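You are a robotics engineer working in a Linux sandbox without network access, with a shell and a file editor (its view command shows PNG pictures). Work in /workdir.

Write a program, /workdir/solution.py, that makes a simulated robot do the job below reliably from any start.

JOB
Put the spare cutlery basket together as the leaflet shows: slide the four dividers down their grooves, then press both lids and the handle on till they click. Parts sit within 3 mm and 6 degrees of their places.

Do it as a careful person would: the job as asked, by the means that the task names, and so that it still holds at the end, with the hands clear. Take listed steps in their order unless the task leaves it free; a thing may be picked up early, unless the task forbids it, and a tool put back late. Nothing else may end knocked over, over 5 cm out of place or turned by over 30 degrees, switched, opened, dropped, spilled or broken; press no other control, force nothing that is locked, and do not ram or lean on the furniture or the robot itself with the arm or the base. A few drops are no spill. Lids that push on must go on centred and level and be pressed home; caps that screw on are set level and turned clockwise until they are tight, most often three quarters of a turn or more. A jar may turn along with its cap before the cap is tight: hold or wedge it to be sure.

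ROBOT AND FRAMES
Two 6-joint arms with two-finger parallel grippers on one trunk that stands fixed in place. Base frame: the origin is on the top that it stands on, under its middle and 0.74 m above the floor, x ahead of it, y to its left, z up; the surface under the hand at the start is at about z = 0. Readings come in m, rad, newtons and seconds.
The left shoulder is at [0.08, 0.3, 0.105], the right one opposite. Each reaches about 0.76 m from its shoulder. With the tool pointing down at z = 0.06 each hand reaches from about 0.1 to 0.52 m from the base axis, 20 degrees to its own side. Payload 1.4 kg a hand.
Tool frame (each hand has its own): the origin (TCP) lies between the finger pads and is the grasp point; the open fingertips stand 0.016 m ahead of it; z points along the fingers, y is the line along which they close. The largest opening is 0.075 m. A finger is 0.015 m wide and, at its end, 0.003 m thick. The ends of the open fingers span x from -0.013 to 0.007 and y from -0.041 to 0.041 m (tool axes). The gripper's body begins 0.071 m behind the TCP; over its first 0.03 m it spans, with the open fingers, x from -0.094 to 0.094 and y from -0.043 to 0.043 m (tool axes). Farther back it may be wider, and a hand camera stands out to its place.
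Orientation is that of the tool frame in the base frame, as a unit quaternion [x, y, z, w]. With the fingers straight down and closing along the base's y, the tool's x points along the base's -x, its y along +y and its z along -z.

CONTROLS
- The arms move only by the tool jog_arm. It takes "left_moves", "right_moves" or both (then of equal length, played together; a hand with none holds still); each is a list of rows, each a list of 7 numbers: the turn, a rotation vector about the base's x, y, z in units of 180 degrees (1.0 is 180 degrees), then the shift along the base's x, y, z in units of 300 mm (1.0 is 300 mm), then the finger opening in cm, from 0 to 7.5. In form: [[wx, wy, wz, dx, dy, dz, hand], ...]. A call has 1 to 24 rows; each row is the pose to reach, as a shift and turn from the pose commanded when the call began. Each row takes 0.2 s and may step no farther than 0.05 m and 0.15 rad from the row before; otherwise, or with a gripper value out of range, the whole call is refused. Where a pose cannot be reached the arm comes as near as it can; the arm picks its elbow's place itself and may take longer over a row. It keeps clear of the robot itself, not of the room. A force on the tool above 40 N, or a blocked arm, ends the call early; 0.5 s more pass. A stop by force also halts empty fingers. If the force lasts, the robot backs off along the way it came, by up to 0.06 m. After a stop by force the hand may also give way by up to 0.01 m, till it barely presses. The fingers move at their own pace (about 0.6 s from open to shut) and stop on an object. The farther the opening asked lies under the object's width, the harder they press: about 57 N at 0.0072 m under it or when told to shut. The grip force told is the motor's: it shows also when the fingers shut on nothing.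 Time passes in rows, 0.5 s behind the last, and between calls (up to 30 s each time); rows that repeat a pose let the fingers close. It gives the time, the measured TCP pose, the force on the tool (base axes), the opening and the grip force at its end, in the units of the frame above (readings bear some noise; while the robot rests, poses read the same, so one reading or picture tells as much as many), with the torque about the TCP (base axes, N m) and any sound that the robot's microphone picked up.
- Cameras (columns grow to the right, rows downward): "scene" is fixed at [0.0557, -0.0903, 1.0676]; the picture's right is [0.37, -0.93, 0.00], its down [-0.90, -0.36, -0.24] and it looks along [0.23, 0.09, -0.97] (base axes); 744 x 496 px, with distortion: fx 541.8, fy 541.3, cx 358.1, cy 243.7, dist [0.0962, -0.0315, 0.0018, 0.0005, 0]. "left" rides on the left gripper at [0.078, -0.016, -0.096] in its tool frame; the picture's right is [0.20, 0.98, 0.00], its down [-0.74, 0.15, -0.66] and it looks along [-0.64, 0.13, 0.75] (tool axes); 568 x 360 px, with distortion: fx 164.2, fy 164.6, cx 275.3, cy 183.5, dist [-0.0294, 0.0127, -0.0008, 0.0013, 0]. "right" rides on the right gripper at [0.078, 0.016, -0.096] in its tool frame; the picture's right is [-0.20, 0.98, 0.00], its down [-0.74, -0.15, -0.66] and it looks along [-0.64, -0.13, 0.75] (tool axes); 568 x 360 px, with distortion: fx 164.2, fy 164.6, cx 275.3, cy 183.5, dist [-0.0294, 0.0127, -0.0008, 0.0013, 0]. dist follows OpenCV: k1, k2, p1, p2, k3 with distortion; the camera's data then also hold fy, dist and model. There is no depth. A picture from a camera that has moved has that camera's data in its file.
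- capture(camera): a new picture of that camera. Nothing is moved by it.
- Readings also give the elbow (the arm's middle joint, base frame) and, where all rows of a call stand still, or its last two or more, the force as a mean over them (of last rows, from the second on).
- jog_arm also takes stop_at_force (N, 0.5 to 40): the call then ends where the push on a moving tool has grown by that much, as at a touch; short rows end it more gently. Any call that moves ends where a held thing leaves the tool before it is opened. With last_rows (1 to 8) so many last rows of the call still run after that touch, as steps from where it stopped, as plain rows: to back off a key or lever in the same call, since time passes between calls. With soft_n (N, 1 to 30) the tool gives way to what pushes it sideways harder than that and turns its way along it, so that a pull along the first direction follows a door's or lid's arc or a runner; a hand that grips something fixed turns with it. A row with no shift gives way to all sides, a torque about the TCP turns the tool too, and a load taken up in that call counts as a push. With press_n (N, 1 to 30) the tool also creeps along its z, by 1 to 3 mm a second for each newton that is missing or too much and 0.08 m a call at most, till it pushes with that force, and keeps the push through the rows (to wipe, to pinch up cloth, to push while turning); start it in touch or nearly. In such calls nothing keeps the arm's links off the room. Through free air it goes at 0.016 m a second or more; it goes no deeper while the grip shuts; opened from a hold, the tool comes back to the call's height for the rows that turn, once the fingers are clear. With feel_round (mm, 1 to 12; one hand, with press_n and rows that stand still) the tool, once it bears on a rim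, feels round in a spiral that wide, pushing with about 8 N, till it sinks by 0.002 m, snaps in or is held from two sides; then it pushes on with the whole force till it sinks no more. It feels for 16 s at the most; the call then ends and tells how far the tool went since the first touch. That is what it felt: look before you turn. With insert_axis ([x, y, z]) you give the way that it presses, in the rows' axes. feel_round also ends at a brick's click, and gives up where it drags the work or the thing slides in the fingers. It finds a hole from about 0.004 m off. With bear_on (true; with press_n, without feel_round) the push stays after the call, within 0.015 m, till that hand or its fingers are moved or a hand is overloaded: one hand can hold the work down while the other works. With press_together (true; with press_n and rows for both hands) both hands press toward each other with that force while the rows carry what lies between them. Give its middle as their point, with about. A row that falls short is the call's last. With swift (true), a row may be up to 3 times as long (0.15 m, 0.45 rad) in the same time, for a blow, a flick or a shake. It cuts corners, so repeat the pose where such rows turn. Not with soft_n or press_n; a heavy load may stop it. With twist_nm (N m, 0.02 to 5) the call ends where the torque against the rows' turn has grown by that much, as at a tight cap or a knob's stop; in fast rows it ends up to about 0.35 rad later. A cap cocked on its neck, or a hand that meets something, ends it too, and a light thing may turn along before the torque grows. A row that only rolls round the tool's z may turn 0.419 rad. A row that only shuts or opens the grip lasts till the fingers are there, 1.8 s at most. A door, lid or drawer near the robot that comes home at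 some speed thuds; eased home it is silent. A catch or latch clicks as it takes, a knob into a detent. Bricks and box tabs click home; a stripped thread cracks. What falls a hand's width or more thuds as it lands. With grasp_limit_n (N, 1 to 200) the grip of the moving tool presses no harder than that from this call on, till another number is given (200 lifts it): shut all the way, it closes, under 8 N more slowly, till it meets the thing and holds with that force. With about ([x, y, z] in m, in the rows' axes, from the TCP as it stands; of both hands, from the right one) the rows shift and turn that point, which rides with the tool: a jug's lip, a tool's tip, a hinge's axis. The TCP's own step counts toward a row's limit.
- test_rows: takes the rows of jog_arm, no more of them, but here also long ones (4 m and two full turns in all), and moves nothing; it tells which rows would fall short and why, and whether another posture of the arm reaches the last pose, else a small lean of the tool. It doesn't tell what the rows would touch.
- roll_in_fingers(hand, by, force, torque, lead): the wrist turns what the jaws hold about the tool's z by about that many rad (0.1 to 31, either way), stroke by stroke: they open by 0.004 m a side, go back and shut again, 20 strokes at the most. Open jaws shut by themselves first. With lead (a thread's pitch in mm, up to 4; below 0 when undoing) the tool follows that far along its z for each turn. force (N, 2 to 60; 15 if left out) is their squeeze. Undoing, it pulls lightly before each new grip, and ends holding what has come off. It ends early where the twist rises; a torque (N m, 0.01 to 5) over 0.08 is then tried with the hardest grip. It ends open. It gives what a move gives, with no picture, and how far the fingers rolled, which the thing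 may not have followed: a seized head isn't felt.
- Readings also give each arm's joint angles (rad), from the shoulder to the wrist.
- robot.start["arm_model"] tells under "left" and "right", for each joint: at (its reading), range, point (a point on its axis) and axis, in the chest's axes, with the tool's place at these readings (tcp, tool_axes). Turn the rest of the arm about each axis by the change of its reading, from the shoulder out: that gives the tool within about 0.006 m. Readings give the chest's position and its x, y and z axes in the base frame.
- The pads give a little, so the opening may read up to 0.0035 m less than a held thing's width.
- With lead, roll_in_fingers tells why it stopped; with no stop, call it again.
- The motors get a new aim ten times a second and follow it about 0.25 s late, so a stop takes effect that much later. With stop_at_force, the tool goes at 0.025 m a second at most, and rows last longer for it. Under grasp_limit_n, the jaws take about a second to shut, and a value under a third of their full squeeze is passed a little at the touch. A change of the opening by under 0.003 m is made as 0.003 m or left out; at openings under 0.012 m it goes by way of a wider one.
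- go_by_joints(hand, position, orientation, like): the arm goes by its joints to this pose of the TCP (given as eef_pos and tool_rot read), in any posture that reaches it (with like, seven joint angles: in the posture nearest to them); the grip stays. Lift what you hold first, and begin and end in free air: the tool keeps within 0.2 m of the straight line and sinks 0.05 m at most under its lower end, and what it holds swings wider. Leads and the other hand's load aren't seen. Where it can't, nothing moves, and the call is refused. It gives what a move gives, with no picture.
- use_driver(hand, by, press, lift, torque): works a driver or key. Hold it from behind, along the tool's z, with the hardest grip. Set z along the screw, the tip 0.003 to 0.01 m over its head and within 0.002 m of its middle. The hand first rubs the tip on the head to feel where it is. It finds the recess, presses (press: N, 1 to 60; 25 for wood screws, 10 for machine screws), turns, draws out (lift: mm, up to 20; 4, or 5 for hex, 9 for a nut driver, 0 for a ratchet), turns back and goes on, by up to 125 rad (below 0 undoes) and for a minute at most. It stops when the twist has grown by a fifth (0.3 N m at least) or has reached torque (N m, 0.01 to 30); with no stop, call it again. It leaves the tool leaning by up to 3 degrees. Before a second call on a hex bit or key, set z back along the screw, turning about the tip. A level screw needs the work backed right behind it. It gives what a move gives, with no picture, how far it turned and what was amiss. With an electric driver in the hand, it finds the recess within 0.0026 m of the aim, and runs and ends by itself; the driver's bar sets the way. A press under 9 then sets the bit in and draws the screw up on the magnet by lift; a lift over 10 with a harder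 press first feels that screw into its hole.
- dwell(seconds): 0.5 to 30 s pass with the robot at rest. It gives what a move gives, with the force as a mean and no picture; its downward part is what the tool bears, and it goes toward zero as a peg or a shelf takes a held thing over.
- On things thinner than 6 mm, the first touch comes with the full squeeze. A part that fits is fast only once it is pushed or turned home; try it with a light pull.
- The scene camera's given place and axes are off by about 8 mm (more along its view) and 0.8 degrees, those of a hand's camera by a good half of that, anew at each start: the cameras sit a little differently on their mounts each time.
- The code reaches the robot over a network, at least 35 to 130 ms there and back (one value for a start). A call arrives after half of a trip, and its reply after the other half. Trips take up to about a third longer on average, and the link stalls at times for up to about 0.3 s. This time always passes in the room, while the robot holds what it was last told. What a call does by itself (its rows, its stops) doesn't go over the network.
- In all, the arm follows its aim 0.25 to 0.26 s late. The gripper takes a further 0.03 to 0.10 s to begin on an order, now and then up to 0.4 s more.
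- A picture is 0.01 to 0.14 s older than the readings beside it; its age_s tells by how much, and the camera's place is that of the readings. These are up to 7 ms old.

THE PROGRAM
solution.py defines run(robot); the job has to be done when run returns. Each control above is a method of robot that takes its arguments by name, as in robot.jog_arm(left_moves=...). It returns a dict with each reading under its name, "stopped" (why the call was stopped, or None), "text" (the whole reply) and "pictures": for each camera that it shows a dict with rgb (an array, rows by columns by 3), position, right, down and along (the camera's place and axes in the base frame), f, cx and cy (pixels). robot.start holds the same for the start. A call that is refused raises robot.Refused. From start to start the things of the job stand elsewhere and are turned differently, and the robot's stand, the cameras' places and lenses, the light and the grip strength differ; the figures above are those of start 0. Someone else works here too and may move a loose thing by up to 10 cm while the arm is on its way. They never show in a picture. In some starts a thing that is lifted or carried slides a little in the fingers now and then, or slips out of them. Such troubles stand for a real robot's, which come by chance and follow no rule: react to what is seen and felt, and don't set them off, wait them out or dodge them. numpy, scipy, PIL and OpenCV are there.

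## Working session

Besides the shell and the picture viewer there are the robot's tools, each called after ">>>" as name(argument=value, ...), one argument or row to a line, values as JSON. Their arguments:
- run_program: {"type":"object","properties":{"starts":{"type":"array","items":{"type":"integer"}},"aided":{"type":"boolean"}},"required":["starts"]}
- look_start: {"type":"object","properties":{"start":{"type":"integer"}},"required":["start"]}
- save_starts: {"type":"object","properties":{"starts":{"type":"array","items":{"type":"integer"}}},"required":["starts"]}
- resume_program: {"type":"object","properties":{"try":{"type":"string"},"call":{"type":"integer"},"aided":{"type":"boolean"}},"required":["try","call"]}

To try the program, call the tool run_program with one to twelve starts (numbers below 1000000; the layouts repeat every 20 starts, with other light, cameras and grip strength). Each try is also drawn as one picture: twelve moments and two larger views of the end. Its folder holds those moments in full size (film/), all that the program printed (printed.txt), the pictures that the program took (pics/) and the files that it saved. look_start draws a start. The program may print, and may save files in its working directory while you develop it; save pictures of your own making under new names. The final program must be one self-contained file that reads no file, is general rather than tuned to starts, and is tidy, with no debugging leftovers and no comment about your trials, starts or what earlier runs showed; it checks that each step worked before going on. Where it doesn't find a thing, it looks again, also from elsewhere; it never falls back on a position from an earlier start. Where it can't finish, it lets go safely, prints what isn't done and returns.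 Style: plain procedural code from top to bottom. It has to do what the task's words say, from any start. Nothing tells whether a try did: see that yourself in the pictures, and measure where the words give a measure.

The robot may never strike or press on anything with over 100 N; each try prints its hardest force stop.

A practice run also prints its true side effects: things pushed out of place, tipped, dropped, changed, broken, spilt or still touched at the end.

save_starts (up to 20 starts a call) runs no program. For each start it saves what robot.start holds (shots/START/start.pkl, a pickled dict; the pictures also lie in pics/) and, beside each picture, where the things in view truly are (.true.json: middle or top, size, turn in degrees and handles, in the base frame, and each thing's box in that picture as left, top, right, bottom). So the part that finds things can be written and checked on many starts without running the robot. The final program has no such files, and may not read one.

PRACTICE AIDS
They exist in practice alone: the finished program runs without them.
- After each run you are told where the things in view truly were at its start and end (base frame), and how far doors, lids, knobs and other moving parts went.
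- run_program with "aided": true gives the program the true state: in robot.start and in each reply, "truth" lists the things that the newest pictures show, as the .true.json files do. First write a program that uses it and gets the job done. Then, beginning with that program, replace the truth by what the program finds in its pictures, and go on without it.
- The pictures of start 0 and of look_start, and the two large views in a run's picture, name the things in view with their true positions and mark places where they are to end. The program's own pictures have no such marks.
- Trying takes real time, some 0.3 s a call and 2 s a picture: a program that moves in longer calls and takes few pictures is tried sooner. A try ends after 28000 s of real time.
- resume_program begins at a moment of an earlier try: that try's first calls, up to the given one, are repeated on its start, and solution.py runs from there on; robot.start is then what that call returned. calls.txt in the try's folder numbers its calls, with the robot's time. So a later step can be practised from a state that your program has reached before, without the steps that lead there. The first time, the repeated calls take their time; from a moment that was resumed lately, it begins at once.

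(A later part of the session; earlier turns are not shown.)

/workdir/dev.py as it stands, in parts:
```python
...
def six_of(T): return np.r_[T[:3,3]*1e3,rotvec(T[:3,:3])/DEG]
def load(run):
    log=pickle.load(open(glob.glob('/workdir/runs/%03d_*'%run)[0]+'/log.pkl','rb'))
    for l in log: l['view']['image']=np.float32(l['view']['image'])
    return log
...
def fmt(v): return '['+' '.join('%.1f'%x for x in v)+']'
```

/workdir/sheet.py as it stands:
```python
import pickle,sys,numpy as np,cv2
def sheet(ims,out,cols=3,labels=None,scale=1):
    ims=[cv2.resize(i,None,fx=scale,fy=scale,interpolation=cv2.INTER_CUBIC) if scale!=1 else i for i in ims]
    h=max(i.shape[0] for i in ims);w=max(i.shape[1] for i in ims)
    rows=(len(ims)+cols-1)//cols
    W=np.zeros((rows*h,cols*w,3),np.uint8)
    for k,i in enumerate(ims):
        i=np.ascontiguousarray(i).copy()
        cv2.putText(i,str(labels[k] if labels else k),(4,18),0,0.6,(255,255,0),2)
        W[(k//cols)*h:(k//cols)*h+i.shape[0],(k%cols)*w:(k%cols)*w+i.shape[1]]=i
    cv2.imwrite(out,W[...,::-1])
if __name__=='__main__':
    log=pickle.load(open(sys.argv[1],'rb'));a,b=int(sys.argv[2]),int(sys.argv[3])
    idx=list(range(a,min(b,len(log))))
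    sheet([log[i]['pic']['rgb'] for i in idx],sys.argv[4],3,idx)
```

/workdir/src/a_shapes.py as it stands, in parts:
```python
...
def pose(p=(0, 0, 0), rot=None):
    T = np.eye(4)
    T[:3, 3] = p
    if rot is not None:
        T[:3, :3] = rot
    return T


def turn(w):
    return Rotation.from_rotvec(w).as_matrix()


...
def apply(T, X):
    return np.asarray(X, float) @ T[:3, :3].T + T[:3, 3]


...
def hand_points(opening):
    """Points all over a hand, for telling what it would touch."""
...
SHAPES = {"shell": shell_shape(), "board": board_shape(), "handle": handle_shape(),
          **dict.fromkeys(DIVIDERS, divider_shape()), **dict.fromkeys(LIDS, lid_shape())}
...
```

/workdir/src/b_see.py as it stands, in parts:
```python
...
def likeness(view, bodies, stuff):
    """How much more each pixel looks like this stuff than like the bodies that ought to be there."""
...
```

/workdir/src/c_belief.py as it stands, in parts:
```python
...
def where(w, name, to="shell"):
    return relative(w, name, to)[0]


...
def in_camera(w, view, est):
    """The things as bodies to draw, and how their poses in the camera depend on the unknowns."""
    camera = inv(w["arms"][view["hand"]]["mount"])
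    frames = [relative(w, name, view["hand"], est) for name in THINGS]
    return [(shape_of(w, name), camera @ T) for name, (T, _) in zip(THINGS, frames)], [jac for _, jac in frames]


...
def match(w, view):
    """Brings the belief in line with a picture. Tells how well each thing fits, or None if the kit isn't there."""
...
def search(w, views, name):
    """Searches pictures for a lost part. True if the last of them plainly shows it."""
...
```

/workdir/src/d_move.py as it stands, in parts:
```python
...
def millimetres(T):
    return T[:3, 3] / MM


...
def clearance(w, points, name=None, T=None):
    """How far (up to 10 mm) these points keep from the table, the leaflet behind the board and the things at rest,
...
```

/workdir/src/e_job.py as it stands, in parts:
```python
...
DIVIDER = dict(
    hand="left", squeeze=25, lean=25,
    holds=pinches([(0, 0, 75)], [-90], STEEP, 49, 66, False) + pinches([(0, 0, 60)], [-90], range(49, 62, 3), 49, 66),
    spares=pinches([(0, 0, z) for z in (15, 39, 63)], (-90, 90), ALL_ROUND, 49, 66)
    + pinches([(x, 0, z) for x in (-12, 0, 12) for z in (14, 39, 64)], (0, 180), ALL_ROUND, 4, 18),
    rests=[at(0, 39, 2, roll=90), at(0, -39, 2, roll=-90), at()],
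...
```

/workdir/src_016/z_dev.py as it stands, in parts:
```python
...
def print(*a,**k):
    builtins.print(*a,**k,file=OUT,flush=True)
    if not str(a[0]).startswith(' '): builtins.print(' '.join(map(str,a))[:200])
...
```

```bash
cd /workdir && awk '/^RESULT lid 1/{f=1} f' runs/017_start114/log.txt | grep -v "^   guess" | cut -c1-170 | head -24; echo ......; awk '/^FOUND handle \[51/{f=1} f' runs/017_start114/log.txt | grep -v "^   guess" | cut -c1-170 | head -30; echo ......; awk '/^SHIFT handle \[102.0 240.0 0.0 0.0 0.0 60/{f=1} f' runs/017_start114/log.txt | grep -v "^   guess" | cut -c1-200 | head -70
```

```text
RESULT lid 1 True real 3501
  handle hold left [0.0 40.0 99.5 111.6 111.6 -27.8] 28 18
  r #283 t1439 [-29.1 -1.2 142.5] F [0.8 0.7 1.3] gap 30.0 
  r #284 t1443 [-0.8 -308.5 178.9] F [0.0 1.5 -1.6] gap 75.0 
  l #285 t1444 [-50.3 240.5 102.9] F [0.0 -0.2 -0.2] gap 75.0 left hand out of reach, approached as far as the arm can: row 1 (row 1: the arm would meet the robot's body;
  l #286 t1445 [-50.7 240.8 102.8] F [1.4 2.5 -0.5] gap 59.0 left hand out of reach, approached as far as the arm can: row 1 (row 1: the arm would meet the robot's body; 
  l #287 t1446 [-50.6 241.2 102.7] F [0.0 -0.8 -0.2] gap 47.0 left hand out of reach, approached as far as the arm can: row 1 (row 1: the arm would meet the robot's body;
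   tried 0.86 -> 0.80  look 92 l j [0.0 0.6 0.1] s:79 b:80 d1:88 d2:79 d3:73 l1:96 h:85
  l #289 t1449 [-50.6 241.6 102.7] F [-0.3 -0.5 0.7] gap 44.0 left hand out of reach, approached as far as the arm can: row 1 (row 1: the arm would meet the robot's body;
   tried 0.85 -> 0.80  look 93 l j [0.1 -0.2 -0.0] s:78 b:81 d1:87 d2:81 d3:72 l1:97 h:85
  l #291 t1451 [-50.7 241.4 102.6] F [0.5 -0.6 0.6] gap 44.0 left hand out of reach, approached as far as the arm can: row 1 (row 1: the arm would meet the robot's body; 
   tried 0.85 -> 0.80  look 94 l j [0.0 -0.0 -0.0] s:78 b:81 d1:88 d2:81 d3:72 l1:97 h:84
  l #293 t1454 [-50.7 241.4 102.6] F [0.2 0.6 -0.6] gap 44.0 left hand out of reach, approached as far as the arm can: row 1 (row 1: the arm would meet the robot's body; 
  l #294 t1455 [-50.6 241.6 102.5] F [-0.5 -0.5 -0.1] gap 0.0 
  l #295 t1456 [-50.6 241.5 102.6] F [0.2 0.9 -0.1] gap 44.7 
  l #296 t1457 [-50.6 241.5 102.6] F [0.6 0.9 -0.7] gap 44.7 left hand out of reach, approached as far as the arm can: row 1 (row 1: the arm would meet the robot's body; 
handle: the fingers missed it
  l #297 t1458 [-50.6 241.5 102.6] F [0.8 -0.1 1.5] gap 44.7 left hand out of reach, approached as far as the arm can: row 1 (row 1: the arm would meet the robot's body; 
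  l #298 t1459 [-50.6 241.5 102.6] F [0.4 -0.5 0.3] gap 74.7 left hand out of reach, approached as far as the arm can: row 1 (row 1: the arm would meet the robot's body; 
  l #299 t1460 [-50.6 241.5 102.6] F [0.6 0.2 -0.1] gap 74.7 left hand out of reach, approached as far as the arm can: row 1 (row 1: the arm would meet the robot's body; 
   tried 0.85 -> 0.79  look 95 l j [0.0 -0.3 -0.1] s:79 b:81 d1:87 d2:80 d3:73 l1:97
  l #301 t1465 [-47.7 228.8 244.7] F [3.7 0.7 -2.1] gap 74.7 
  l #302 t1469 [93.4 269.8 205.2] F [-1.3 0.2 -1.3] gap 74.7 
   tried 0.84 -> 0.85  look 96 l j [-0.0 -0.6 3.7] s:86 b:79 d1:95 d2:95 d3:75 l1:92 l2:91
......
FOUND handle [51.0 62.5 2.9 -7.9 -2.1 169.7] true[-4.1 1.4 1.3] yaw -13 tilt 1
  spares 17
SHIFT handle [102.0 240.0 0.0 0.0 0.0 0.0] 2
  handle hold left [-0.0 -3.0 103.0 -127.3 127.3 0.0] 0 18
  l #323 t1582 [-9.0 92.0 203.8] F [0.1 1.2 -0.9] gap 75.0 
  l #324 t1587 [36.1 63.4 157.3] F [1.4 0.4 0.6] gap 45.0 
   tried 0.79 -> 0.80  look 103 l j [1.2 -0.2 0.9] s:77 b:76 l1:88 l2:89 h:79
   refit handle handle 0.79 -> 0.76/1268 [1.1 2.7 -0.7 2.5 -0.8 -0.8]
   refit handle handle 0.79 -> 0.76/1256 [1.4 1.9 -0.5 2.2 -0.9 -0.8]
   refit handle handle 0.79 -> 0.76/1260 [2.7 -0.3 -0.0 0.5 -1.5 -0.6]
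   refit handle handle 0.79 -> 0.77/1253 [2.4 1.7 -0.3 0.8 -1.4 -0.6]
  l #326 t1597 [39.2 64.6 129.7] F [-0.6 0.0 0.6] gap 45.0 
   tried 0.78 -> 0.79  look 104 l j [-1.5 -0.9 0.4] s:76 b:77 l1:88 h:77
   refit handle handle 0.77 -> 0.78/1291 [2.2 1.4 -0.8 1.0 -1.4 -0.5]
   refit handle handle 0.77 -> 0.78/1282 [2.3 -1.5 -0.1 -1.0 -1.4 -0.1]
   refit handle handle 0.77 -> 0.79/1287 [2.2 -2.2 -0.9 0.1 -1.4 -0.3]
   refit handle handle 0.77 -> 0.78/1287 [1.9 0.7 -0.5 0.3 -1.2 -0.3]
  l #328 t1606 [42.6 64.0 107.1] F [3.1 -3.9 3.0] gap 45.0 
   tried 0.80 -> 0.80  look 105 l j [0.4 0.2 0.0] s:79 b:76 l1:89 h:75
   refit handle handle 0.75 -> 0.79/1331 [3.2 -1.2 -0.7 -0.4 -2.0 -0.2]
   refit handle handle 0.75 -> 0.80/1326 [3.2 -1.9 -0.8 -0.2 -2.0 -0.2]
   refit handle handle 0.75 -> 0.79/1400 [3.7 1.0 -0.4 0.5 -2.2 -0.5]
   refit handle handle 0.75 -> 0.80/1352 [3.3 -1.6 -0.7 -0.1 -2.0 -0.2]
  l #330 t1614 [42.4 63.8 104.8] F [-0.1 -0.3 0.1] gap 45.0 
  l #331 t1616 [44.9 63.8 103.6] F [0.5 -0.2 0.5] gap 18.5 
   tried 0.79 -> 0.81  look 106 l j [-0.1 1.2 0.3] s:78 b:77 l1:89 h:83 h[52.7 60.0 1.5 -4.4 -0.5 168.3] true[-0.0 2.0 2.6] yaw -12 tilt 2
   refit handle handle 0.83 -> 0.84/1051 [3.8 1.2 0.8 0.7 -2.0 -0.5]
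   refit handle handle 0.83 -> 0.84/1053 [4.1 1.1 0.9 0.9 -2.2 -0.5]
   refit handle handle 0.83 -> 0.81/1227 [10.5 1.2 1.4 1.3 -5.9 -1.1]
   refit handle handle 0.83 -> 0.82/1053 [4.9 -4.2 -1.2 -1.9 -3.0 0.2]
......
SHIFT handle [102.0 240.0 0.0 0.0 0.0 60.0] 3
  handle hold left [-10.6 113.5 49.6 155.9 -0.0 90.0] -60 12
  l #360 t1740 [62.1 269.4 203.6] F [-0.5 0.4 -0.6] gap 75.0 
  l #361 t1744 [191.4 135.3 67.5] F [0.1 0.5 2.1] gap 36.0 
   tried 0.82 -> 0.67  look 116 l j [1.3 1.1 -0.1] b:55 d1:74 h:65
   refit handle handle 0.65 -> 0.71/2673 [-1.3 2.0 -0.2 1.3 -0.3 0.5]
   refit handle handle 0.65 -> 0.71/2677 [-1.3 2.0 -0.3 1.3 -0.3 0.5]
   refit handle handle 0.71 -> 0.71/2669 [-0.1 0.1 0.0 0.0 -0.0 0.0]
   refit handle handle 0.71 -> 0.71/2671 [-0.0 0.0 0.0 0.0 -0.0 0.0]
  l #363 t1753 [199.2 132.2 43.0] F [-1.5 0.5 -0.9] gap 36.0 
   tried 0.83 -> 0.74  look 117 l j [0.1 -0.5 0.3] b:75 d1:74 h:74
   refit handle handle 0.74 -> 0.66/2922 [-0.4 0.3 0.3 0.1 0.6 -0.1]
   refit handle handle 0.74 -> 0.67/2912 [-0.3 0.3 0.2 0.1 0.5 -0.1]
   refit handle handle 0.74 -> 0.68/2904 [-0.4 0.4 0.3 0.2 0.4 -0.0]
   refit handle handle 0.74 -> 0.68/2905 [-0.3 0.4 0.3 0.1 0.4 -0.0]
  l #365 t1760 [210.5 126.3 23.6] F [-0.9 1.1 0.7] gap 36.0 
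   tried 0.79 -> 0.68  look 118 l j [-0.4 -0.4 0.4] b:50 d1:86 h:75
   refit handle handle 0.75 -> 0.66/2898 [1.4 -3.0 0.0 -1.2 0.0 -0.6]
   refit handle handle 0.75 -> 0.68/2912 [1.0 -3.5 -0.0 -1.3 0.7 -0.4]
   refit handle handle 0.75 -> 0.67/2911 [1.2 -3.5 -0.2 -1.3 0.4 -0.5]
   refit handle handle 0.75 -> 0.68/2908 [1.0 -3.4 0.1 -1.2 0.4 -0.4]
  l #367 t1768 [213.2 127.2 23.3] F [0.6 -1.0 0.4] gap 36.0 
  l #368 t1769 [213.3 127.3 23.3] F [0.3 -0.6 0.8] gap 12.3 
   tried 0.77 -> 0.71  look 119 l j [0.2 -0.4 -0.1] b:67 d1:87 h:68 h[285.1 225.8 11.5 -120.8 14.7 119.9] true[5.5 -0.6 -1.1] yaw 167 tilt 90
   refit handle handle 0.68 -> 0.72/2734 [-1.1 0.6 0.5 0.1 0.6 0.4]
   refit handle handle 0.68 -> 0.72/2724 [-1.2 0.6 0.5 0.1 0.7 0.4]
   refit handle handle 0.68 -> 0.71/2782 [-1.9 4.8 -1.5 2.6 0.7 0.4]
   refit handle handle 0.68 -> 0.72/2773 [-2.7 5.3 -0.7 2.9 1.0 0.7]
  l #370 t1777 h[283.1 225.7 38.0 -119.9 14.5 120.5] F [-0.2 0.6 -1.5] gap 12.3 
   tried 0.76 -> 0.69  look 120 l j [0.1 1.0 0.4] b:61 d1:83 h:74 h[285.8 226.6 37.6 -119.5 13.9 120.9] true[3.8 -0.4 -2.2] yaw 167 tilt 89
   refit handle handle 0.74 -> 0.80/2773 [0.2 -0.2 -0.7 -0.3 0.1 -0.1]
   refit handle handle 0.74 -> 0.80/2768 [0.4 -0.3 -0.7 -0.3 0.1 -0.2]
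   refit handle handle 0.74 -> 0.79/2793 [-0.2 0.0 -0.6 -0.1 0.4 -0.0]
   refit handle handle 0.74 -> 0.79/2785 [0.0 -0.1 -0.7 -0.2 0.3 -0.1]
  l #373 t1790 h[111.0 239.7 230.5 82.8 -8.9 -25.6] F [0.7 0.2 0.2] gap 12.0 
   tried 0.83 -> 0.83  look 121 l j [-2.0 2.2 -3.2] b:83 d1:93 d2:85 d3:79 h:79 h[108.4 242.0 229.1 82.9 -9.1 -26.6] true[3.9 1.7 0.2] yaw -75 tilt 82
   refit handle handle 0.79 -> 0.81/2776 [-0.6 0.4 -0.0 0.3 0.4 0.1]
   refit handle handle 0.79 -> 0.82/2771 [-0.1 0.0 -0.2 -0.1 0.1 -0.1]
   refit handle handle 0.79 -> 0.81/2787 [-0.5 0.3 -0.0 0.3 0.3 0.1]
   refit handle handle 0.79 -> 0.79/2802 [-1.3 1.0 0.2 0.9 0.7 0.3]
  l #377 t1810 h[91.7 208.6 137.2 -14.3 2.1 47.4] F [1.0 -0.1 -0.7] gap 12.0 
   tried 0.70 0.73 0.45 0.43 -> 0.76  look 122 l j [-2.9 4.1 -1.0] b:73 d1:92 d2:97 h:71 h[93.2 203.5 138.4 -14.5 3.4 48.0] true[1.3 1.0 -2.8] yaw 48 tilt 16
   refit handle handle 0.71 -> 0.71/2819 [-1.2 1.0 -0.2 0.5 0.8 0.3]
   refit handle handle 0.71 -> 0.71/2820 [-1.2 1.0 -0.2 0.5 0.8 0.3]
   refit handle handle 0.71 -> 0.68/2831 [-1.8 1.1 -0.7 0.5 1.5 0.5]
   refit handle handle 0.71 -> 0.71/2820 [-1.1 1.0 -0.2 0.4 0.7 0.3]
  l #379 t1824 h[96.7 229.5 73.6 -2.9 0.8 57.0] F [2.2 -2.3 1.8] gap 12.0 the left forearm leant on something, up to 46 N hardest press of base, trunk or arm so far: 46 N stopped in row 10 (left hand)
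   tried 0.72 0.73 0.44 0.31 -> 0.79  look 123 l j [-0.6 -0.2 0.3] b:74 d1:92 d3:92 h:69 h[97.6 230.1 74.9 -3.3 -0.1 56.9] true[1.8 2.4 -3.9] yaw 56 tilt 4
   refit handle handle 0.69 -> 0.72/2775 [0.4 0.3 -0.1 -0.4 -0.1 -0.2]
   refit handle handle 0.69 -> 0.72/2751 [0.9 0.3 0.5 -0.3 -0.8 -0.2]
   refit handle handle 0.69 -> 0.71/2770 [0.1 0.7 0.2 -0.0 -0.1 -0.0]
   refit handle handle 0.69 -> 0.72/2760 [0.7 0.2 0.1 -0.4 -0.5 -0.2]
  l #381 t1836 h[94.2 235.5 70.6 -2.7 0.3 57.9] F [-0.1 0.2 3.4] gap 12.0 the left forearm leant on something, up to 46 N hardest press of base, trunk or arm so far: 46 N stopped in row 6 (left hand):
   tried 0.75 -> 0.80  look 124 l j [-0.7 0.2 0.0] b:74 d1:92 d3:95 h:73 h[94.9 235.1 69.7 -2.8 0.4 57.8] true[2.0 1.6 -2.6] yaw 57 tilt 4
   refit handle handle 0.73 -> 0.69/2800 [-0.4 0.8 -0.2 0.1 0.3 0.1]
   refit handle handle 0.73 -> 0.69/2789 [-0.4 0.9 -0.1 -0.0 0.3 0.0]
   refit handle handle 0.73 -> 0.68/2789 [-0.6 0.9 -0.2 0.2 0.4 0.1]
   refit handle handle 0.73 -> 0.68/2805 [-0.5 0.9 -0.1 0.1 0.4 0.1]
  l #383 t1845 h[92.2 238.5 66.2 -1.3 0.6 58.1] F [0.3 0.1 2.3] gap 12.0 the left forearm leant on something, up to 46 N hardest press of base, trunk or arm so far: 46 N stopped in row 6 (left hand): 
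   tried 0.72 0.72 0.72 0.45 0.31 -> 0.80  look 125 l j [-0.2 0.1 0.2] b:75 d1:92 d3:93 h:73 h[92.8 238.4 66.2 -1.5 0.9 58.2] true[1.1 1.1 -2.2] yaw 58 tilt 2
   refit handle handle 0.73 -> 0.71/2814 [-0.5 0.6 -0.0 0.2 0.3 0.1]
   refit handle handle 0.73 -> 0.71/2798 [-0.5 0.7 -0.0 0.2 0.3 0.1]
   refit handle handle 0.73 -> 0.70/2808 [-0.8 1.2 0.0 0.3 0.5 0.2]
   refit handle handle 0.73 -> 0.70/2813 [-0.8 1.2 0.0 0.3 0.5 0.2]
  l #385 t1857 h[89.8 241.9 63.9 -0.5 1.0 58.5] F [-0.8 0.1 1.9] gap 12.0 the left forearm leant on something, up to 46 N hardest press of base, trunk or arm so far: 46 N stopped in row 6 (left hand):
  l #386 t1858 [-10.9 292.2 112.1] F [0.0 -0.4 4.5] gap 36.0 the left forearm leant on something, up to 8 N hardest press of base, trunk or arm so far: 46 N 
  l #387 t1860 [-21.6 270.5 120.0] F [1.1 1.0 -0.6] gap 36.0 the left forearm leant on something, up to 8 N hardest press of base, trunk or arm so far: 46 N 
RESULT handle False real 4359
  l #388 t1862 [-17.5 267.3 196.7] F [1.3 0.4 -1.7] gap 36.0 hardest press of base, trunk or arm so far: 46 N 
  l #389 t1868 [0.5 312.3 184.0] F [-1.0 -0.5 0.7] gap 75.0 hardest press of base, trunk or arm so far: 46 N 
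```

```bash
cd /workdir && awk '/^FOUND divider 4/{f=1} f' runs/017_start112/log.txt | grep -v "^   guess\|^   refit" | cut -c1-170 | head -20; echo ....; grep -n "heard\|STOP" runs/017_start112/log.txt | cut -c1-200 | head -20;  echo ....; grep -n "heard\|STOP" runs/017_start113/log.txt | cut -c1-200 | head; python3 - <<'EOF'
import pickle,numpy as np
log=pickle.load(open('runs/017_start112/log.pkl','rb'))
last=None
for i,l in enumerate(log):
    tr=l['truth'] or []
    s=[(t['centre'],t['yaw'],t['tilt']) for t in tr if t['name']=='basket shell']
    if s and (last is None or np.abs(np.array(s[0][0])-last).max()>0.0015): print(i,l['call'],s); last=np.array(s[0][0])
EOF
```

```text
FOUND divider 4 [30.6 134.8 0.8 -2.5 99.3 149.1] true[-1.0 0.2 0.2] yaw 0 tilt 68
  divider 4 hold left [-0.0 12.5 66.9 98.2 98.2 -44.7] 49 49
  l #94 t295 [-15.5 173.3 205.1] F [1.3 -0.4 0.8] gap 73.6 
  l #97 t308 [22.3 192.2 96.2] F [1.4 0.0 1.0] gap 65.5 
   tried 0.81 -> 0.78  look 33 l j [-2.7 0.9 2.6] s:77 b:81 d1:78 d2:54 d3:90 d4:92 h:76
  l #99 t316 [22.5 185.0 69.1] F [0.1 0.3 1.8] gap 65.5 
   tried 0.83 -> 0.77  look 34 l j [0.0 -0.5 -0.1] s:75 b:82 d1:72 d2:25 d3:87 d4:93 h:72
  l #101 t323 [33.0 180.9 56.7] F [-2.6 2.4 0.1] gap 65.5 
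   tried 0.60 0.65 0.64 0.36 0.30 -> 0.56  look 35 l j [0.0 0.0 0.0] None
  l #103 t334 [34.3 179.6 56.4] F [-3.3 -0.9 0.7] gap 65.5 
  l #104 t338 [37.1 176.2 57.6] F [-1.1 -0.6 0.4] gap 0.0 
  l #105 t340 [33.0 193.0 63.0] F [-4.8 3.5 5.3] gap 64.8 
  l #106 t341 [12.2 180.8 79.2] F [0.5 -0.8 -0.5] gap 65.5 
divider 4: the fingers missed it
  l #107 t344 [13.9 187.3 212.0] F [1.6 0.6 -1.4] gap 65.5 
  l #109 t350 [36.8 190.9 204.8] F [-0.6 0.6 -1.2] gap 74.5 
   tried 0.74 0.75 0.64 0.61 -> 0.81  look 36 l j [-0.2 -2.7 -4.4] s:85 b:72 d1:64 d3:85 l1:85 l2:88 h:92
  l #111 t358 [33.1 191.7 208.6] F [0.5 -0.2 0.7] gap 74.5 
  l #112 t362 [-15.8 166.9 203.4] F [0.6 -1.7 1.7] gap 74.5 
   tried 0.80 -> 0.79  look 37 l j [-1.2 0.7 0.2] s:77 b:78 d1:78 d2:25 d3:82 l1:90 l2:86 h:89
....
22:  l #21 t67 d1[63.1 369.1 112.7 1.7 -11.6 6.4] F [0.1 -0.4 -1.2] gap 73.6 heard: thud 
....
34:  l #21 t94 d1[41.6 281.3 110.8 -1.4 0.1 0.4] F [-1.8 0.6 -2.0] gap 73.6 heard: thud 
1188:  l #243 t1533 [15.5 88.6 194.0] F [6.9 -7.7 4.1] gap 73.6 left hand out of reach, approached as far as the arm can: row 9 (row 9: joint 4 at its end (1 is at the shoulder); short by 0.004 m and 
1659:  r #365 t2171 l1[-28.2 -2.0 82.8 -0.3 0.2 -0.0] F [-0.9 -2.7 14.8] gap 4.8 heard: snap 
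0 5 [([0.243, -0.065, 0.067], -90.0, 0)]
35 102 [([0.246, -0.066, 0.071], -90.0, 4)]
36 110 [([0.244, -0.066, 0.067], -90.0, 0)]
40 122 [([0.246, -0.066, 0.07], -90.0, 3)]
41 130 [([0.245, -0.067, 0.067], -90.0, 0)]
45 142 [([0.247, -0.067, 0.07], -90.0, 4)]
46 150 [([0.247, -0.069, 0.075], -92.0, 4)]
```

```bash
cd /workdir && cat > t10.py <<'EOF'
exec(open('dev.py').read())
w=pickle.load(open('w1.pkl','rb'))
print(w['arms']['left']['points'],w['arms']['left']['range'].T,w['arms']['left']['zero'])
def pts(arm,q):
    T,out=np.eye(4),[]
    for point,R in zip(arm['points'],turn(arm['axes']*(q-arm['zero'])[:,None])):
        out.append(apply(T,point)); T=T@pose(point-R@point,R)
    return np.array(out),T@arm['tool']
def stat(m):
    arm=w['arms'][m['h']]; P,T=pts(arm,m['q']); s=P[0]
    r=lambda p:np.linalg.norm((p-s)[:2])*1e3
    return np.r_[m['q'][1:3],r(P[3]),P[3,2]*1e3,r(P[4]),P[4,2]*1e3,r(T[:3,3]),r(apply(T,[.09,0,-.1]))]
S=[]
for d in glob.glob('runs/016_*')+glob.glob('runs/014_*'):
    S+=[stat(m) for m in pickle.load(open(d+'/moves.pkl','rb'))]
S=np.array(S); print('q2 q3 r4 z4 r5 z5 rtcp rcam'); print(np.percentile(S,[0,0.2,1,5,50,100],axis=0))
for run,calls in(('017_start114',(285,379,385,361,367,324)),('017_start112',(99,101,103,104))):
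    for m in pickle.load(open('runs/'+run+'/moves.pkl','rb')):
        if m['call'] in calls: print(run,m['call'],stat(m),m['q'])
EOF
python3 t10.py; grep -n -B12 -m1 "meet the robot" runs/017_start114/log.txt | grep -v "refit\|guess" | cut -c1-420; grep -m1 "leant" runs/017_start114/log.txt | cut -c150-600
```

```text
[[0.06 0.3  0.06]
 [0.08 0.3  0.1 ]
 [0.1  0.3  0.37]
 [0.35 0.3  0.36]
 [0.39 0.3  0.28]
 [0.35 0.3  0.25]] [[-2.58 -1.54  0.03 -1.54  0.03 -2.06]
 [ 3.02  2.06  3.05  1.54  3.11  2.06]] [0.01 0.08 1.76 1.31 1.57 0.01]
q2 q3 r4 z4 r5 z5 rtcp rcam
[[ -0.85   0.31  45.64 294.48 117.41 216.38 140.29  40.42]
 [ -0.66   0.37  99.12 295.12 169.86 217.68 179.6   73.47]
 [ -0.44   0.54 137.38 296.53 197.09 220.62 192.35 130.97]
 [ -0.19   0.8  216.57 324.97 261.29 250.78 236.05 180.58]
 [  0.16   1.49 308.79 396.69 366.92 339.12 347.96 286.5 ]
 [  0.87   2.34 432.4  485.03 505.05 431.78 528.66 424.36]]
017_start114 285 [ -0.85   2.57  72.28 302.38 112.31 228.7  151.56  66.58] [ 1.55 -0.85  2.57  1.42  2.72  1.51]
017_start114 324 [  0.3    1.26 343.75 417.94 388.25 346.86 332.43 279.06] [ 0.96  0.3   1.26  1.51  1.63 -0.81]
017_start114 361 [  0.27   1.71 338.87 318.36 408.59 271.76 414.42 290.98] [0.46 0.27 1.71 0.67 1.66 0.2 ]
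017_start114 367 [  0.39   1.72 362.19 274.77 432.05 228.38 438.26 313.83] [0.44 0.39 1.72 0.54 1.64 0.17]
017_start114 379 [ -0.04   2.33 232.61 252.26 220.7  169.26 184.46 172.9 ] [ 1.06 -0.04  2.33  1.48  2.42 -0.8 ]
017_start114 385 [ -0.02   2.35 233.93 244.21 216.71 162.14 176.66 170.92] [ 1.05 -0.02  2.35  1.51  2.39 -0.78]
017_start112 99 [  0.04   2.34 243.2  231.57 256.82 148.83 264.75 318.43] [ 1.28  0.04  2.34  1.08  2.47 -2.02]
017_start112 101 [  0.14   2.31 259.37 217.94 270.97 134.89 275.55 332.62] [ 1.24  0.14  2.31  1.05  2.48 -2.02]
017_start112 103 [  0.12   2.32 255.58 217.27 269.95 134.66 277.43 331.06] [ 1.24  0.12  2.32  1.01  2.49 -2.03]
017_start112 104 [  0.12   2.32 255.86 217.52 272.68 135.36 281.84 332.38] [ 1.23  0.12  2.32  0.98  2.5  -2.03]
941-  l #190 t1213 d4[-30.4 240.8 112.8 0.7 0.2 -0.5] F [0.5 0.0 1.7] gap 3.2 
942-   tried 0.85 -> 0.83  look 62 l j [-1.5 -1.1 0.3] s:87 b:83 d1:89 d2:78 d3:75 d4:79 h:89 d4[-27.7 238.3 114.3 -0.0 0.1 -1.1] true[-3.3 0.7 -0.3] yaw -1 tilt 1
947-  l #192 t1221 d4[-30.6 240.9 30.2 0.0 0.3 -0.0] F [-0.2 -0.9 1.1] gap 3.2 
948-   tried 0.81 -> 0.80  look 63 l j [-0.1 1.5 0.9] s:79 b:82 d1:85 d2:81 d4:81 h:81 d4[-30.5 242.1 30.1 0.0 -0.1 0.1] true[-1.4 -0.1 -0.1] yaw 1 tilt 1
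953:  l #194 t1228 d4[-31.1 241.6 29.7 -0.1 -0.1 -0.1] F [1.9 1.5 0.9] gap 3.2 left hand out of reach, approached as far as the arm can: row 1 (row 1: the arm would meet the robot's body; short by 0.006 m and 0.0 rad) STOP
k or arm so far: 46 N stopped in row 10 (left hand): the arm was blocked (forearm on something outside); the commanded pose is now the measured one STOP
```

```bash
cd /workdir && cat > t11.py <<'EOF'
exec(open('dev.py').read())
import re
# the two-view searches of run 017, with the truth, as a small offline set
out=[]
for d in sorted(glob.glob('runs/017_*')):
    log=pickle.load(open(d+'/log.pkl','rb')); looks=[]; seen={}
    lines=open(d+'/log.txt').read().split('\n')
    for i,line in enumerate(lines):
        m=re.search(r'look (\d+) ',line)
        if m: looks.append(int(m[1]))
        m=re.match(r'(NOT )?FOUND (divider \d|lid \d|handle)',line)
        if m and lines[i-1].startswith('   guess'):
            seen[m[2]]=seen.get(m[2],0)+1
            if seen[m[2]]>8: continue
            L=[log[k] for k in looks[-2:]]
            out.append(dict(run=d,name=m[2],n=seen[m[2]],views=[l['view'] for l in L],ws=[l['after'] for l in L],truth=L[-1]['truth'],line=line,looks=looks[-2:]))
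    del log
pickle.dump(out,open('pairs.pkl','wb'))
for k,o in enumerate(out): print(k,o['run'][-3:],o['name'],o['looks'],o['line'][:3],end=' | ')
EOF
python3 t11.py
```

```text
0 112 divider 1 [6, 7] FOU | 1 112 divider 4 [31, 32] FOU | 2 112 divider 4 [36, 37] FOU | 3 112 divider 4 [41, 42] FOU | 4 112 divider 4 [58, 59] NOT | 5 112 divider 4 [60, 61] NOT | 6 113 divider 1 [6, 7] NOT | 7 113 divider 1 [8, 9] NOT | 8 113 divider 1 [10, 11] NOT | 9 113 divider 1 [12, 13] NOT | 10 113 divider 1 [14, 15] NOT | 11 113 divider 1 [16, 17] FOU | 12 113 divider 1 [19, 20] FOU | 13 113 divider 1 [22, 23] NOT | 14 113 divider 4 [50, 51] NOT | 15 113 divider 4 [52, 53] NOT | 16 113 divider 4 [54, 55] NOT | 17 113 divider 4 [56, 57] NOT | 18 113 divider 4 [58, 59] NOT | 19 113 divider 4 [60, 61] NOT | 20 113 divider 4 [62, 63] FOU | 21 113 divider 4 [64, 65] NOT | 22 113 lid 1 [94, 95] FOU | 23 113 handle [115, 116] NOT | 24 113 handle [117, 118] NOT | 25 113 handle [119, 120] NOT | 26 113 handle [121, 122] NOT | 27 113 handle [123, 124] NOT | 28 113 handle [125, 126] NOT | 29 113 handle [127, 128] NOT | 30 113 handle [129, 130] NOT | 31 114 divider 1 [6, 7] NOT | 32 114 divider 1 [8, 9] FOU | 33 114 divider 1 [10, 11] FOU | 34 114 divider 1 [12, 13] FOU | 35 114 divider 1 [14, 15] FOU | 36 114 divider 4 [20, 21] NOT | 37 114 divider 4 [22, 23] NOT | 38 114 divider 4 [24, 25] NOT | 39 114 divider 4 [26, 27] NOT | 40 114 divider 4 [28, 29] NOT | 41 114 divider 4 [30, 31] FOU | 42 114 divider 4 [32, 33] NOT | 43 114 divider 4 [34, 35] NOT | 44 114 lid 1 [71, 72] FOU | 45 114 handle [95, 96] FOU | 46 114 handle [101, 102] FOU | 47 114 handle [114, 115] FOU | 
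```

```bash
cd /workdir && cat > t12.py <<'EOF'
exec(open('dev.py').read()); exec(open('src/e_job.py').read())
log=pickle.load(open('runs/017_start112/log.pkl','rb'))
ims=[]
for i in (33,34,35):
    w=log[i]['after']; T=where(w,'left'); P=hand_points(66)
    n=len(P)-686
    print(i,fmt(six_of(T)),'z',T[:3,2],'x',T[:3,0],[round(clearance(w,apply(T,X),'divider 4'),1) for X in (P[:n],P[n:n+343],P[n+343:])], 'cam',millimetres(T@w['arms']['left']['mount']))
    ims.append(log[i]['view']['image'])
w=log[34]['after']; T=where(w,'divider 4')@DIVIDER['holds'][11]['pose']; print('goal',fmt(six_of(T)),[round(clearance(w,apply(T,X),'divider 4'),1) for X in (P[:n],P[n:n+343],P[n+343:])], 'cam',millimetres(T@w['arms']['left']['mount']))
ims.append(log[32]['view']['image'])
cv2.imwrite('v/a.png',np.vstack([np.hstack(ims[:2]),np.hstack(ims[2:])])[...,::-1])
EOF
python3 t12.py
```

```text
33 [22.0 194.7 92.9 -132.4 24.7 -56.3] z [ 0.73  0.39 -0.56] x [ 0.68 -0.5   0.54] [np.float64(4.2), np.float64(10.0), np.float64(10.0)] cam [  5.96 133.37 198.72]
34 [22.3 186.3 69.8 -131.7 25.5 -56.0] z [ 0.74  0.39 -0.55] x [ 0.67 -0.51  0.54] [np.float64(0.3), np.float64(4.1), np.float64(10.0)] cam [  5.87 123.51 174.72]
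35 [32.7 182.1 57.1 -130.6 23.9 -54.2] z [ 0.72  0.43 -0.55] x [ 0.69 -0.5   0.52] [np.float64(-2.9), np.float64(-0.9), np.float64(10.0)] cam [ 18.98 116.23 160.45]
goal [29.4 192.1 38.4 117.9 -118.0 19.2] [np.float64(1.9), np.float64(10.0), np.float64(10.0)] cam [ 45.75 147.57 152.2 ]
```

View /workdir/v/a.png

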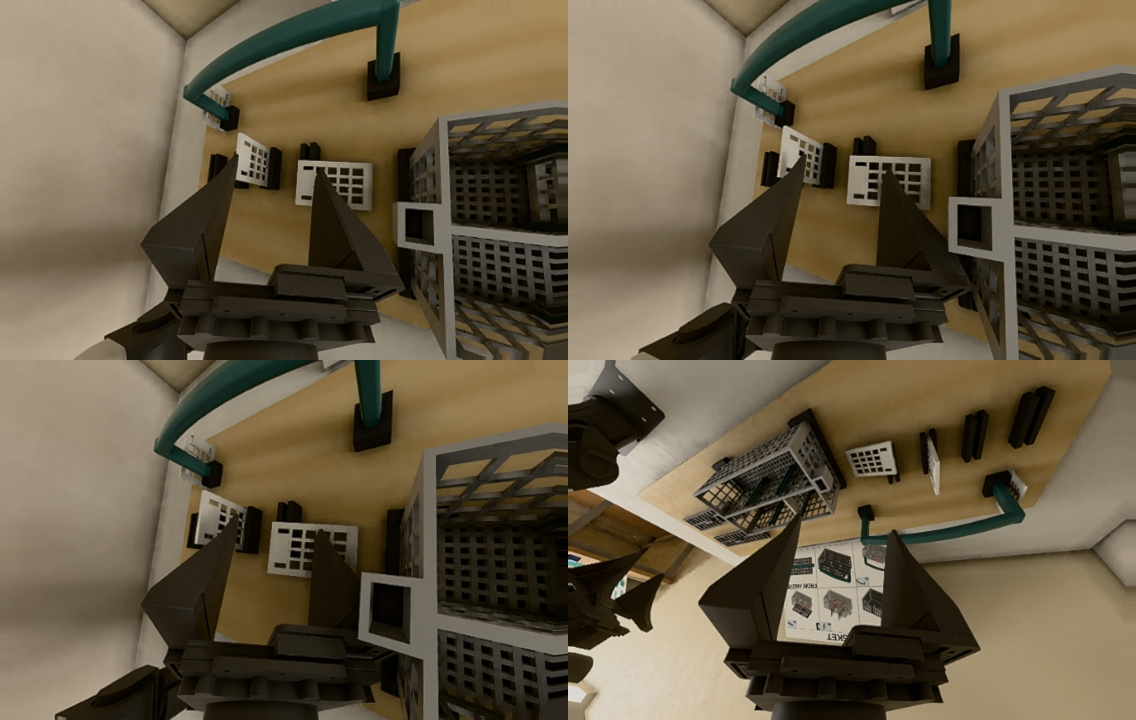

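```bash
cd /workdir && awk '/^  l #331/{f=1} f' runs/017_start114/log.txt | grep -v "^   guess\|refit" | cut -c1-175 | head -26; grep -v "^NOT" runs/017_start113/printed.txt | head -14;  awk '/^FOUND divider 1/{f=1} f' runs/017_start113/log.txt | grep -v "^   guess\|refit" | cut -c1-175 | head -12
```

```text
  l #331 t1616 [44.9 63.8 103.6] F [0.5 -0.2 0.5] gap 18.5 
   tried 0.79 -> 0.81  look 106 l j [-0.1 1.2 0.3] s:78 b:77 l1:89 h:83 h[52.7 60.0 1.5 -4.4 -0.5 168.3] true[-0.0 2.0 2.6] yaw -12 tilt 2
  l #333 t1625 h[51.7 59.5 33.7 -4.4 -0.6 168.0] F [-1.1 2.6 -2.7] gap 18.2 
   tried 0.79 -> 0.80  look 107 l j [0.4 0.3 -0.2] s:75 b:78 l1:91 h:86 h[52.3 59.5 33.6 -3.8 -0.3 168.2] true[-0.0 2.4 2.5] yaw -12 tilt 3
  l #336 t1636 h[106.9 136.2 123.2 8.3 -19.8 -95.9] F [1.8 -0.1 0.9] gap 18.2 
   tried 0.82 -> 0.84  look 108 l j [-0.3 1.1 -0.6] s:79 b:83 d1:93 d2:90 d3:84 l2:95 h:63 h[107.9 134.8 123.9 8.3 -22.1 -96.6] true[-1.9 0.6 2.4] yaw 84 tilt 20
  l #338 t1649 h[140.2 233.1 122.0 -4.0 -21.0 2.1] F [5.7 0.1 4.6] gap 18.2 
   tried 0.77 0.75 0.46 0.39 -> 0.76  look 109 l j [-3.0 -0.3 0.0] s:73 b:75 d1:95 d2:89 d3:93 l1:84 h:83 h[140.3 234.3 126.3 -4.3 -20.9 1.9] true[-4.1 -0.8 -1.8] yaw 181 tilt
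  l #340 t1658 h[109.1 237.9 32.7 -1.1 -4.7 0.4] F [-0.4 0.8 0.5] gap 18.2 
   tried 0.79 -> 0.81  look 110 l j [-0.1 -1.1 0.1] s:72 b:78 d1:92 d2:84 d3:91 h:91 h[111.2 238.2 33.4 -0.1 -5.4 0.3] true[-6.4 1.7 -2.1] yaw 182 tilt 4
  l #342 t1662 h[102.5 240.3 9.2 0.2 -0.4 -0.1] F [0.0 0.1 1.0] gap 18.2 
   tried 0.81 -> 0.81  look 111 l j [0.3 -0.8 -0.0] s:73 b:76 d1:90 d2:94 d3:85 h:89 h[104.1 239.5 9.0 0.6 -1.1 -0.2] true[-7.2 2.1 -1.9] yaw 182 tilt 8
  l #344 t1665 h[103.9 240.9 7.5 0.6 -0.7 -0.4] F [-0.6 -0.5 1.3] gap 18.2 
   tried 0.82 -> 0.81  look 112 l j [0.7 0.1 -0.0] s:79 b:76 d1:90 d2:93 d3:87 h:89 h[104.4 239.4 7.5 0.8 -1.2 -0.6] true[-7.4 2.3 -1.5] yaw 181 tilt 8
  l #346 t1668 h[105.0 239.5 6.7 0.3 -0.5 -0.4] F [-1.7 -0.9 3.4] gap 18.2 
  l #347 t1669 [102.0 245.1 101.1] F [-1.9 -1.1 1.0] gap 45.2 
  l #348 t1670 [108.8 246.6 130.9] F [-0.6 0.0 -0.3] gap 45.2 
  handle hold left [0.0 40.0 99.5 111.6 111.6 -27.8] 28 18
  l #349 t1673 [109.4 245.6 144.3] F [0.9 -0.3 0.8] gap 45.2 
  l #351 t1683 [104.3 278.5 156.6] F [1.6 0.6 1.6] gap 45.2 
   tried 0.70 0.76 0.39 0.40 -> 0.84  look 113 l j [-2.0 -3.4 0.1] s:77 b:77 d1:95 d2:90 d3:93 l1:80 l2:86 h:27
UNSEEN handle 0.26779920585957573
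  l #353 t1694 [101.4 274.1 177.9] F [-0.1 0.4 -1.3] gap 45.2 
handle: it isn't where it was
  l #354 t1695 [100.8 272.5 198.0] F [1.0 1.1 -1.0] gap 45.2 
  l #355 t1698 [113.1 292.8 206.9] F [0.0 0.2 0.3] gap 75.0 
DROP divider 1 1 [41.0 281.5 110.5 -1.4 0.1 0.5] call 20
divider 1: it slipped out of the fingers
FOUND divider 1 [-57.6 -55.0 97.0 -52.7 -75.8 -84.7] true[109.3 216.5 -63.6] yaw 0 tilt 0
SHIFT divider 1 [102.0 240.0 0.0 -0.0 -0.0 -120.0] 9
UNSEEN divider 1 0.3414279013041741
divider 1: it isn't where it was
FOUND divider 1 [-84.5 -7.9 152.9 -99.9 83.1 20.4] true[123.7 179.3 -89.6] yaw 0 tilt 0
SHIFT divider 1 [-30.0 240.0 0.0 0.0 0.0 0.0] 6
UNSEEN divider 1 0.2723181766711853
divider 1: it isn't where it was
divider 1: it is nowhere to be seen
FOUND divider 1 [-60.1 11.1 106.5 81.7 62.6 -51.2] true[108.4 227.5 -62.0] yaw 0 tilt 0
SHIFT divider 1 [102.0 240.0 0.0 0.0 0.0 60.0] 3
UNSEEN divider 1 0.6216496629928703
FOUND divider 1 [-57.6 -55.0 97.0 -52.7 -75.8 -84.7] true[109.3 216.5 -63.6] yaw 0 tilt 0
  spares 163
SHIFT divider 1 [102.0 240.0 0.0 -0.0 -0.0 -120.0] 9
  divider 1 hold left [-5.3 0.0 76.7 -0.0 -140.0 -0.0] -40 4
  l #58 t372 [-1.3 -30.7 167.1] F [1.8 -2.7 0.7] gap 73.6 
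  l #59 t377 [-70.5 55.3 138.6] F [0.8 -2.0 0.8] gap 17.7 
   tried 0.80 -> 0.82  look 18 l j [15.1 -5.1 1.7] s:82 b:75 d1:34
UNSEEN divider 1 0.3414279013041741
  l #61 t382 [-77.7 79.6 139.0] F [1.1 -1.2 -0.7] gap 17.7 
divider 1: it isn't where it was
  l #62 t384 [-78.1 79.8 199.1] F [0.7 2.3 -1.2] gap 17.7 
  l #63 t388 [13.6 -11.4 203.5] F [0.1 -2.2 -1.3] gap 75.0 
```

```bash
cd /workdir && cat > t13.py <<'EOF'
exec(open('dev.py').read())
P=pickle.load(open('pairs.pkl','rb'))
def prep(o):
    for v,w in zip(o['views'],o['ws']):
        v['image']=np.float32(v['image']); v['camera']=where(w,v['hand'])@w['arms'][v['hand']]['mount']
        v['like']=likeness(v,in_camera(w,v,w['est'])[0],SHAPES[o['name']][0]['stuff'])
if __name__=='__main__':
    rows=[]
    for k in (0,6,14,31,36):
        o=P[k]; prep(o); row=[]
        for v in o['views']:
            row+=[np.uint8(v['image'][:250,90:480]),np.dstack([np.uint8(np.clip(128+v['like']*500,0,255))[:250,90:480]]*3)]
        rows.append(np.hstack(row))
    cv2.imwrite('v/a.png',np.vstack(rows)[...,::-1])
EOF
python3 t13.py
```

```text
(no output)
```

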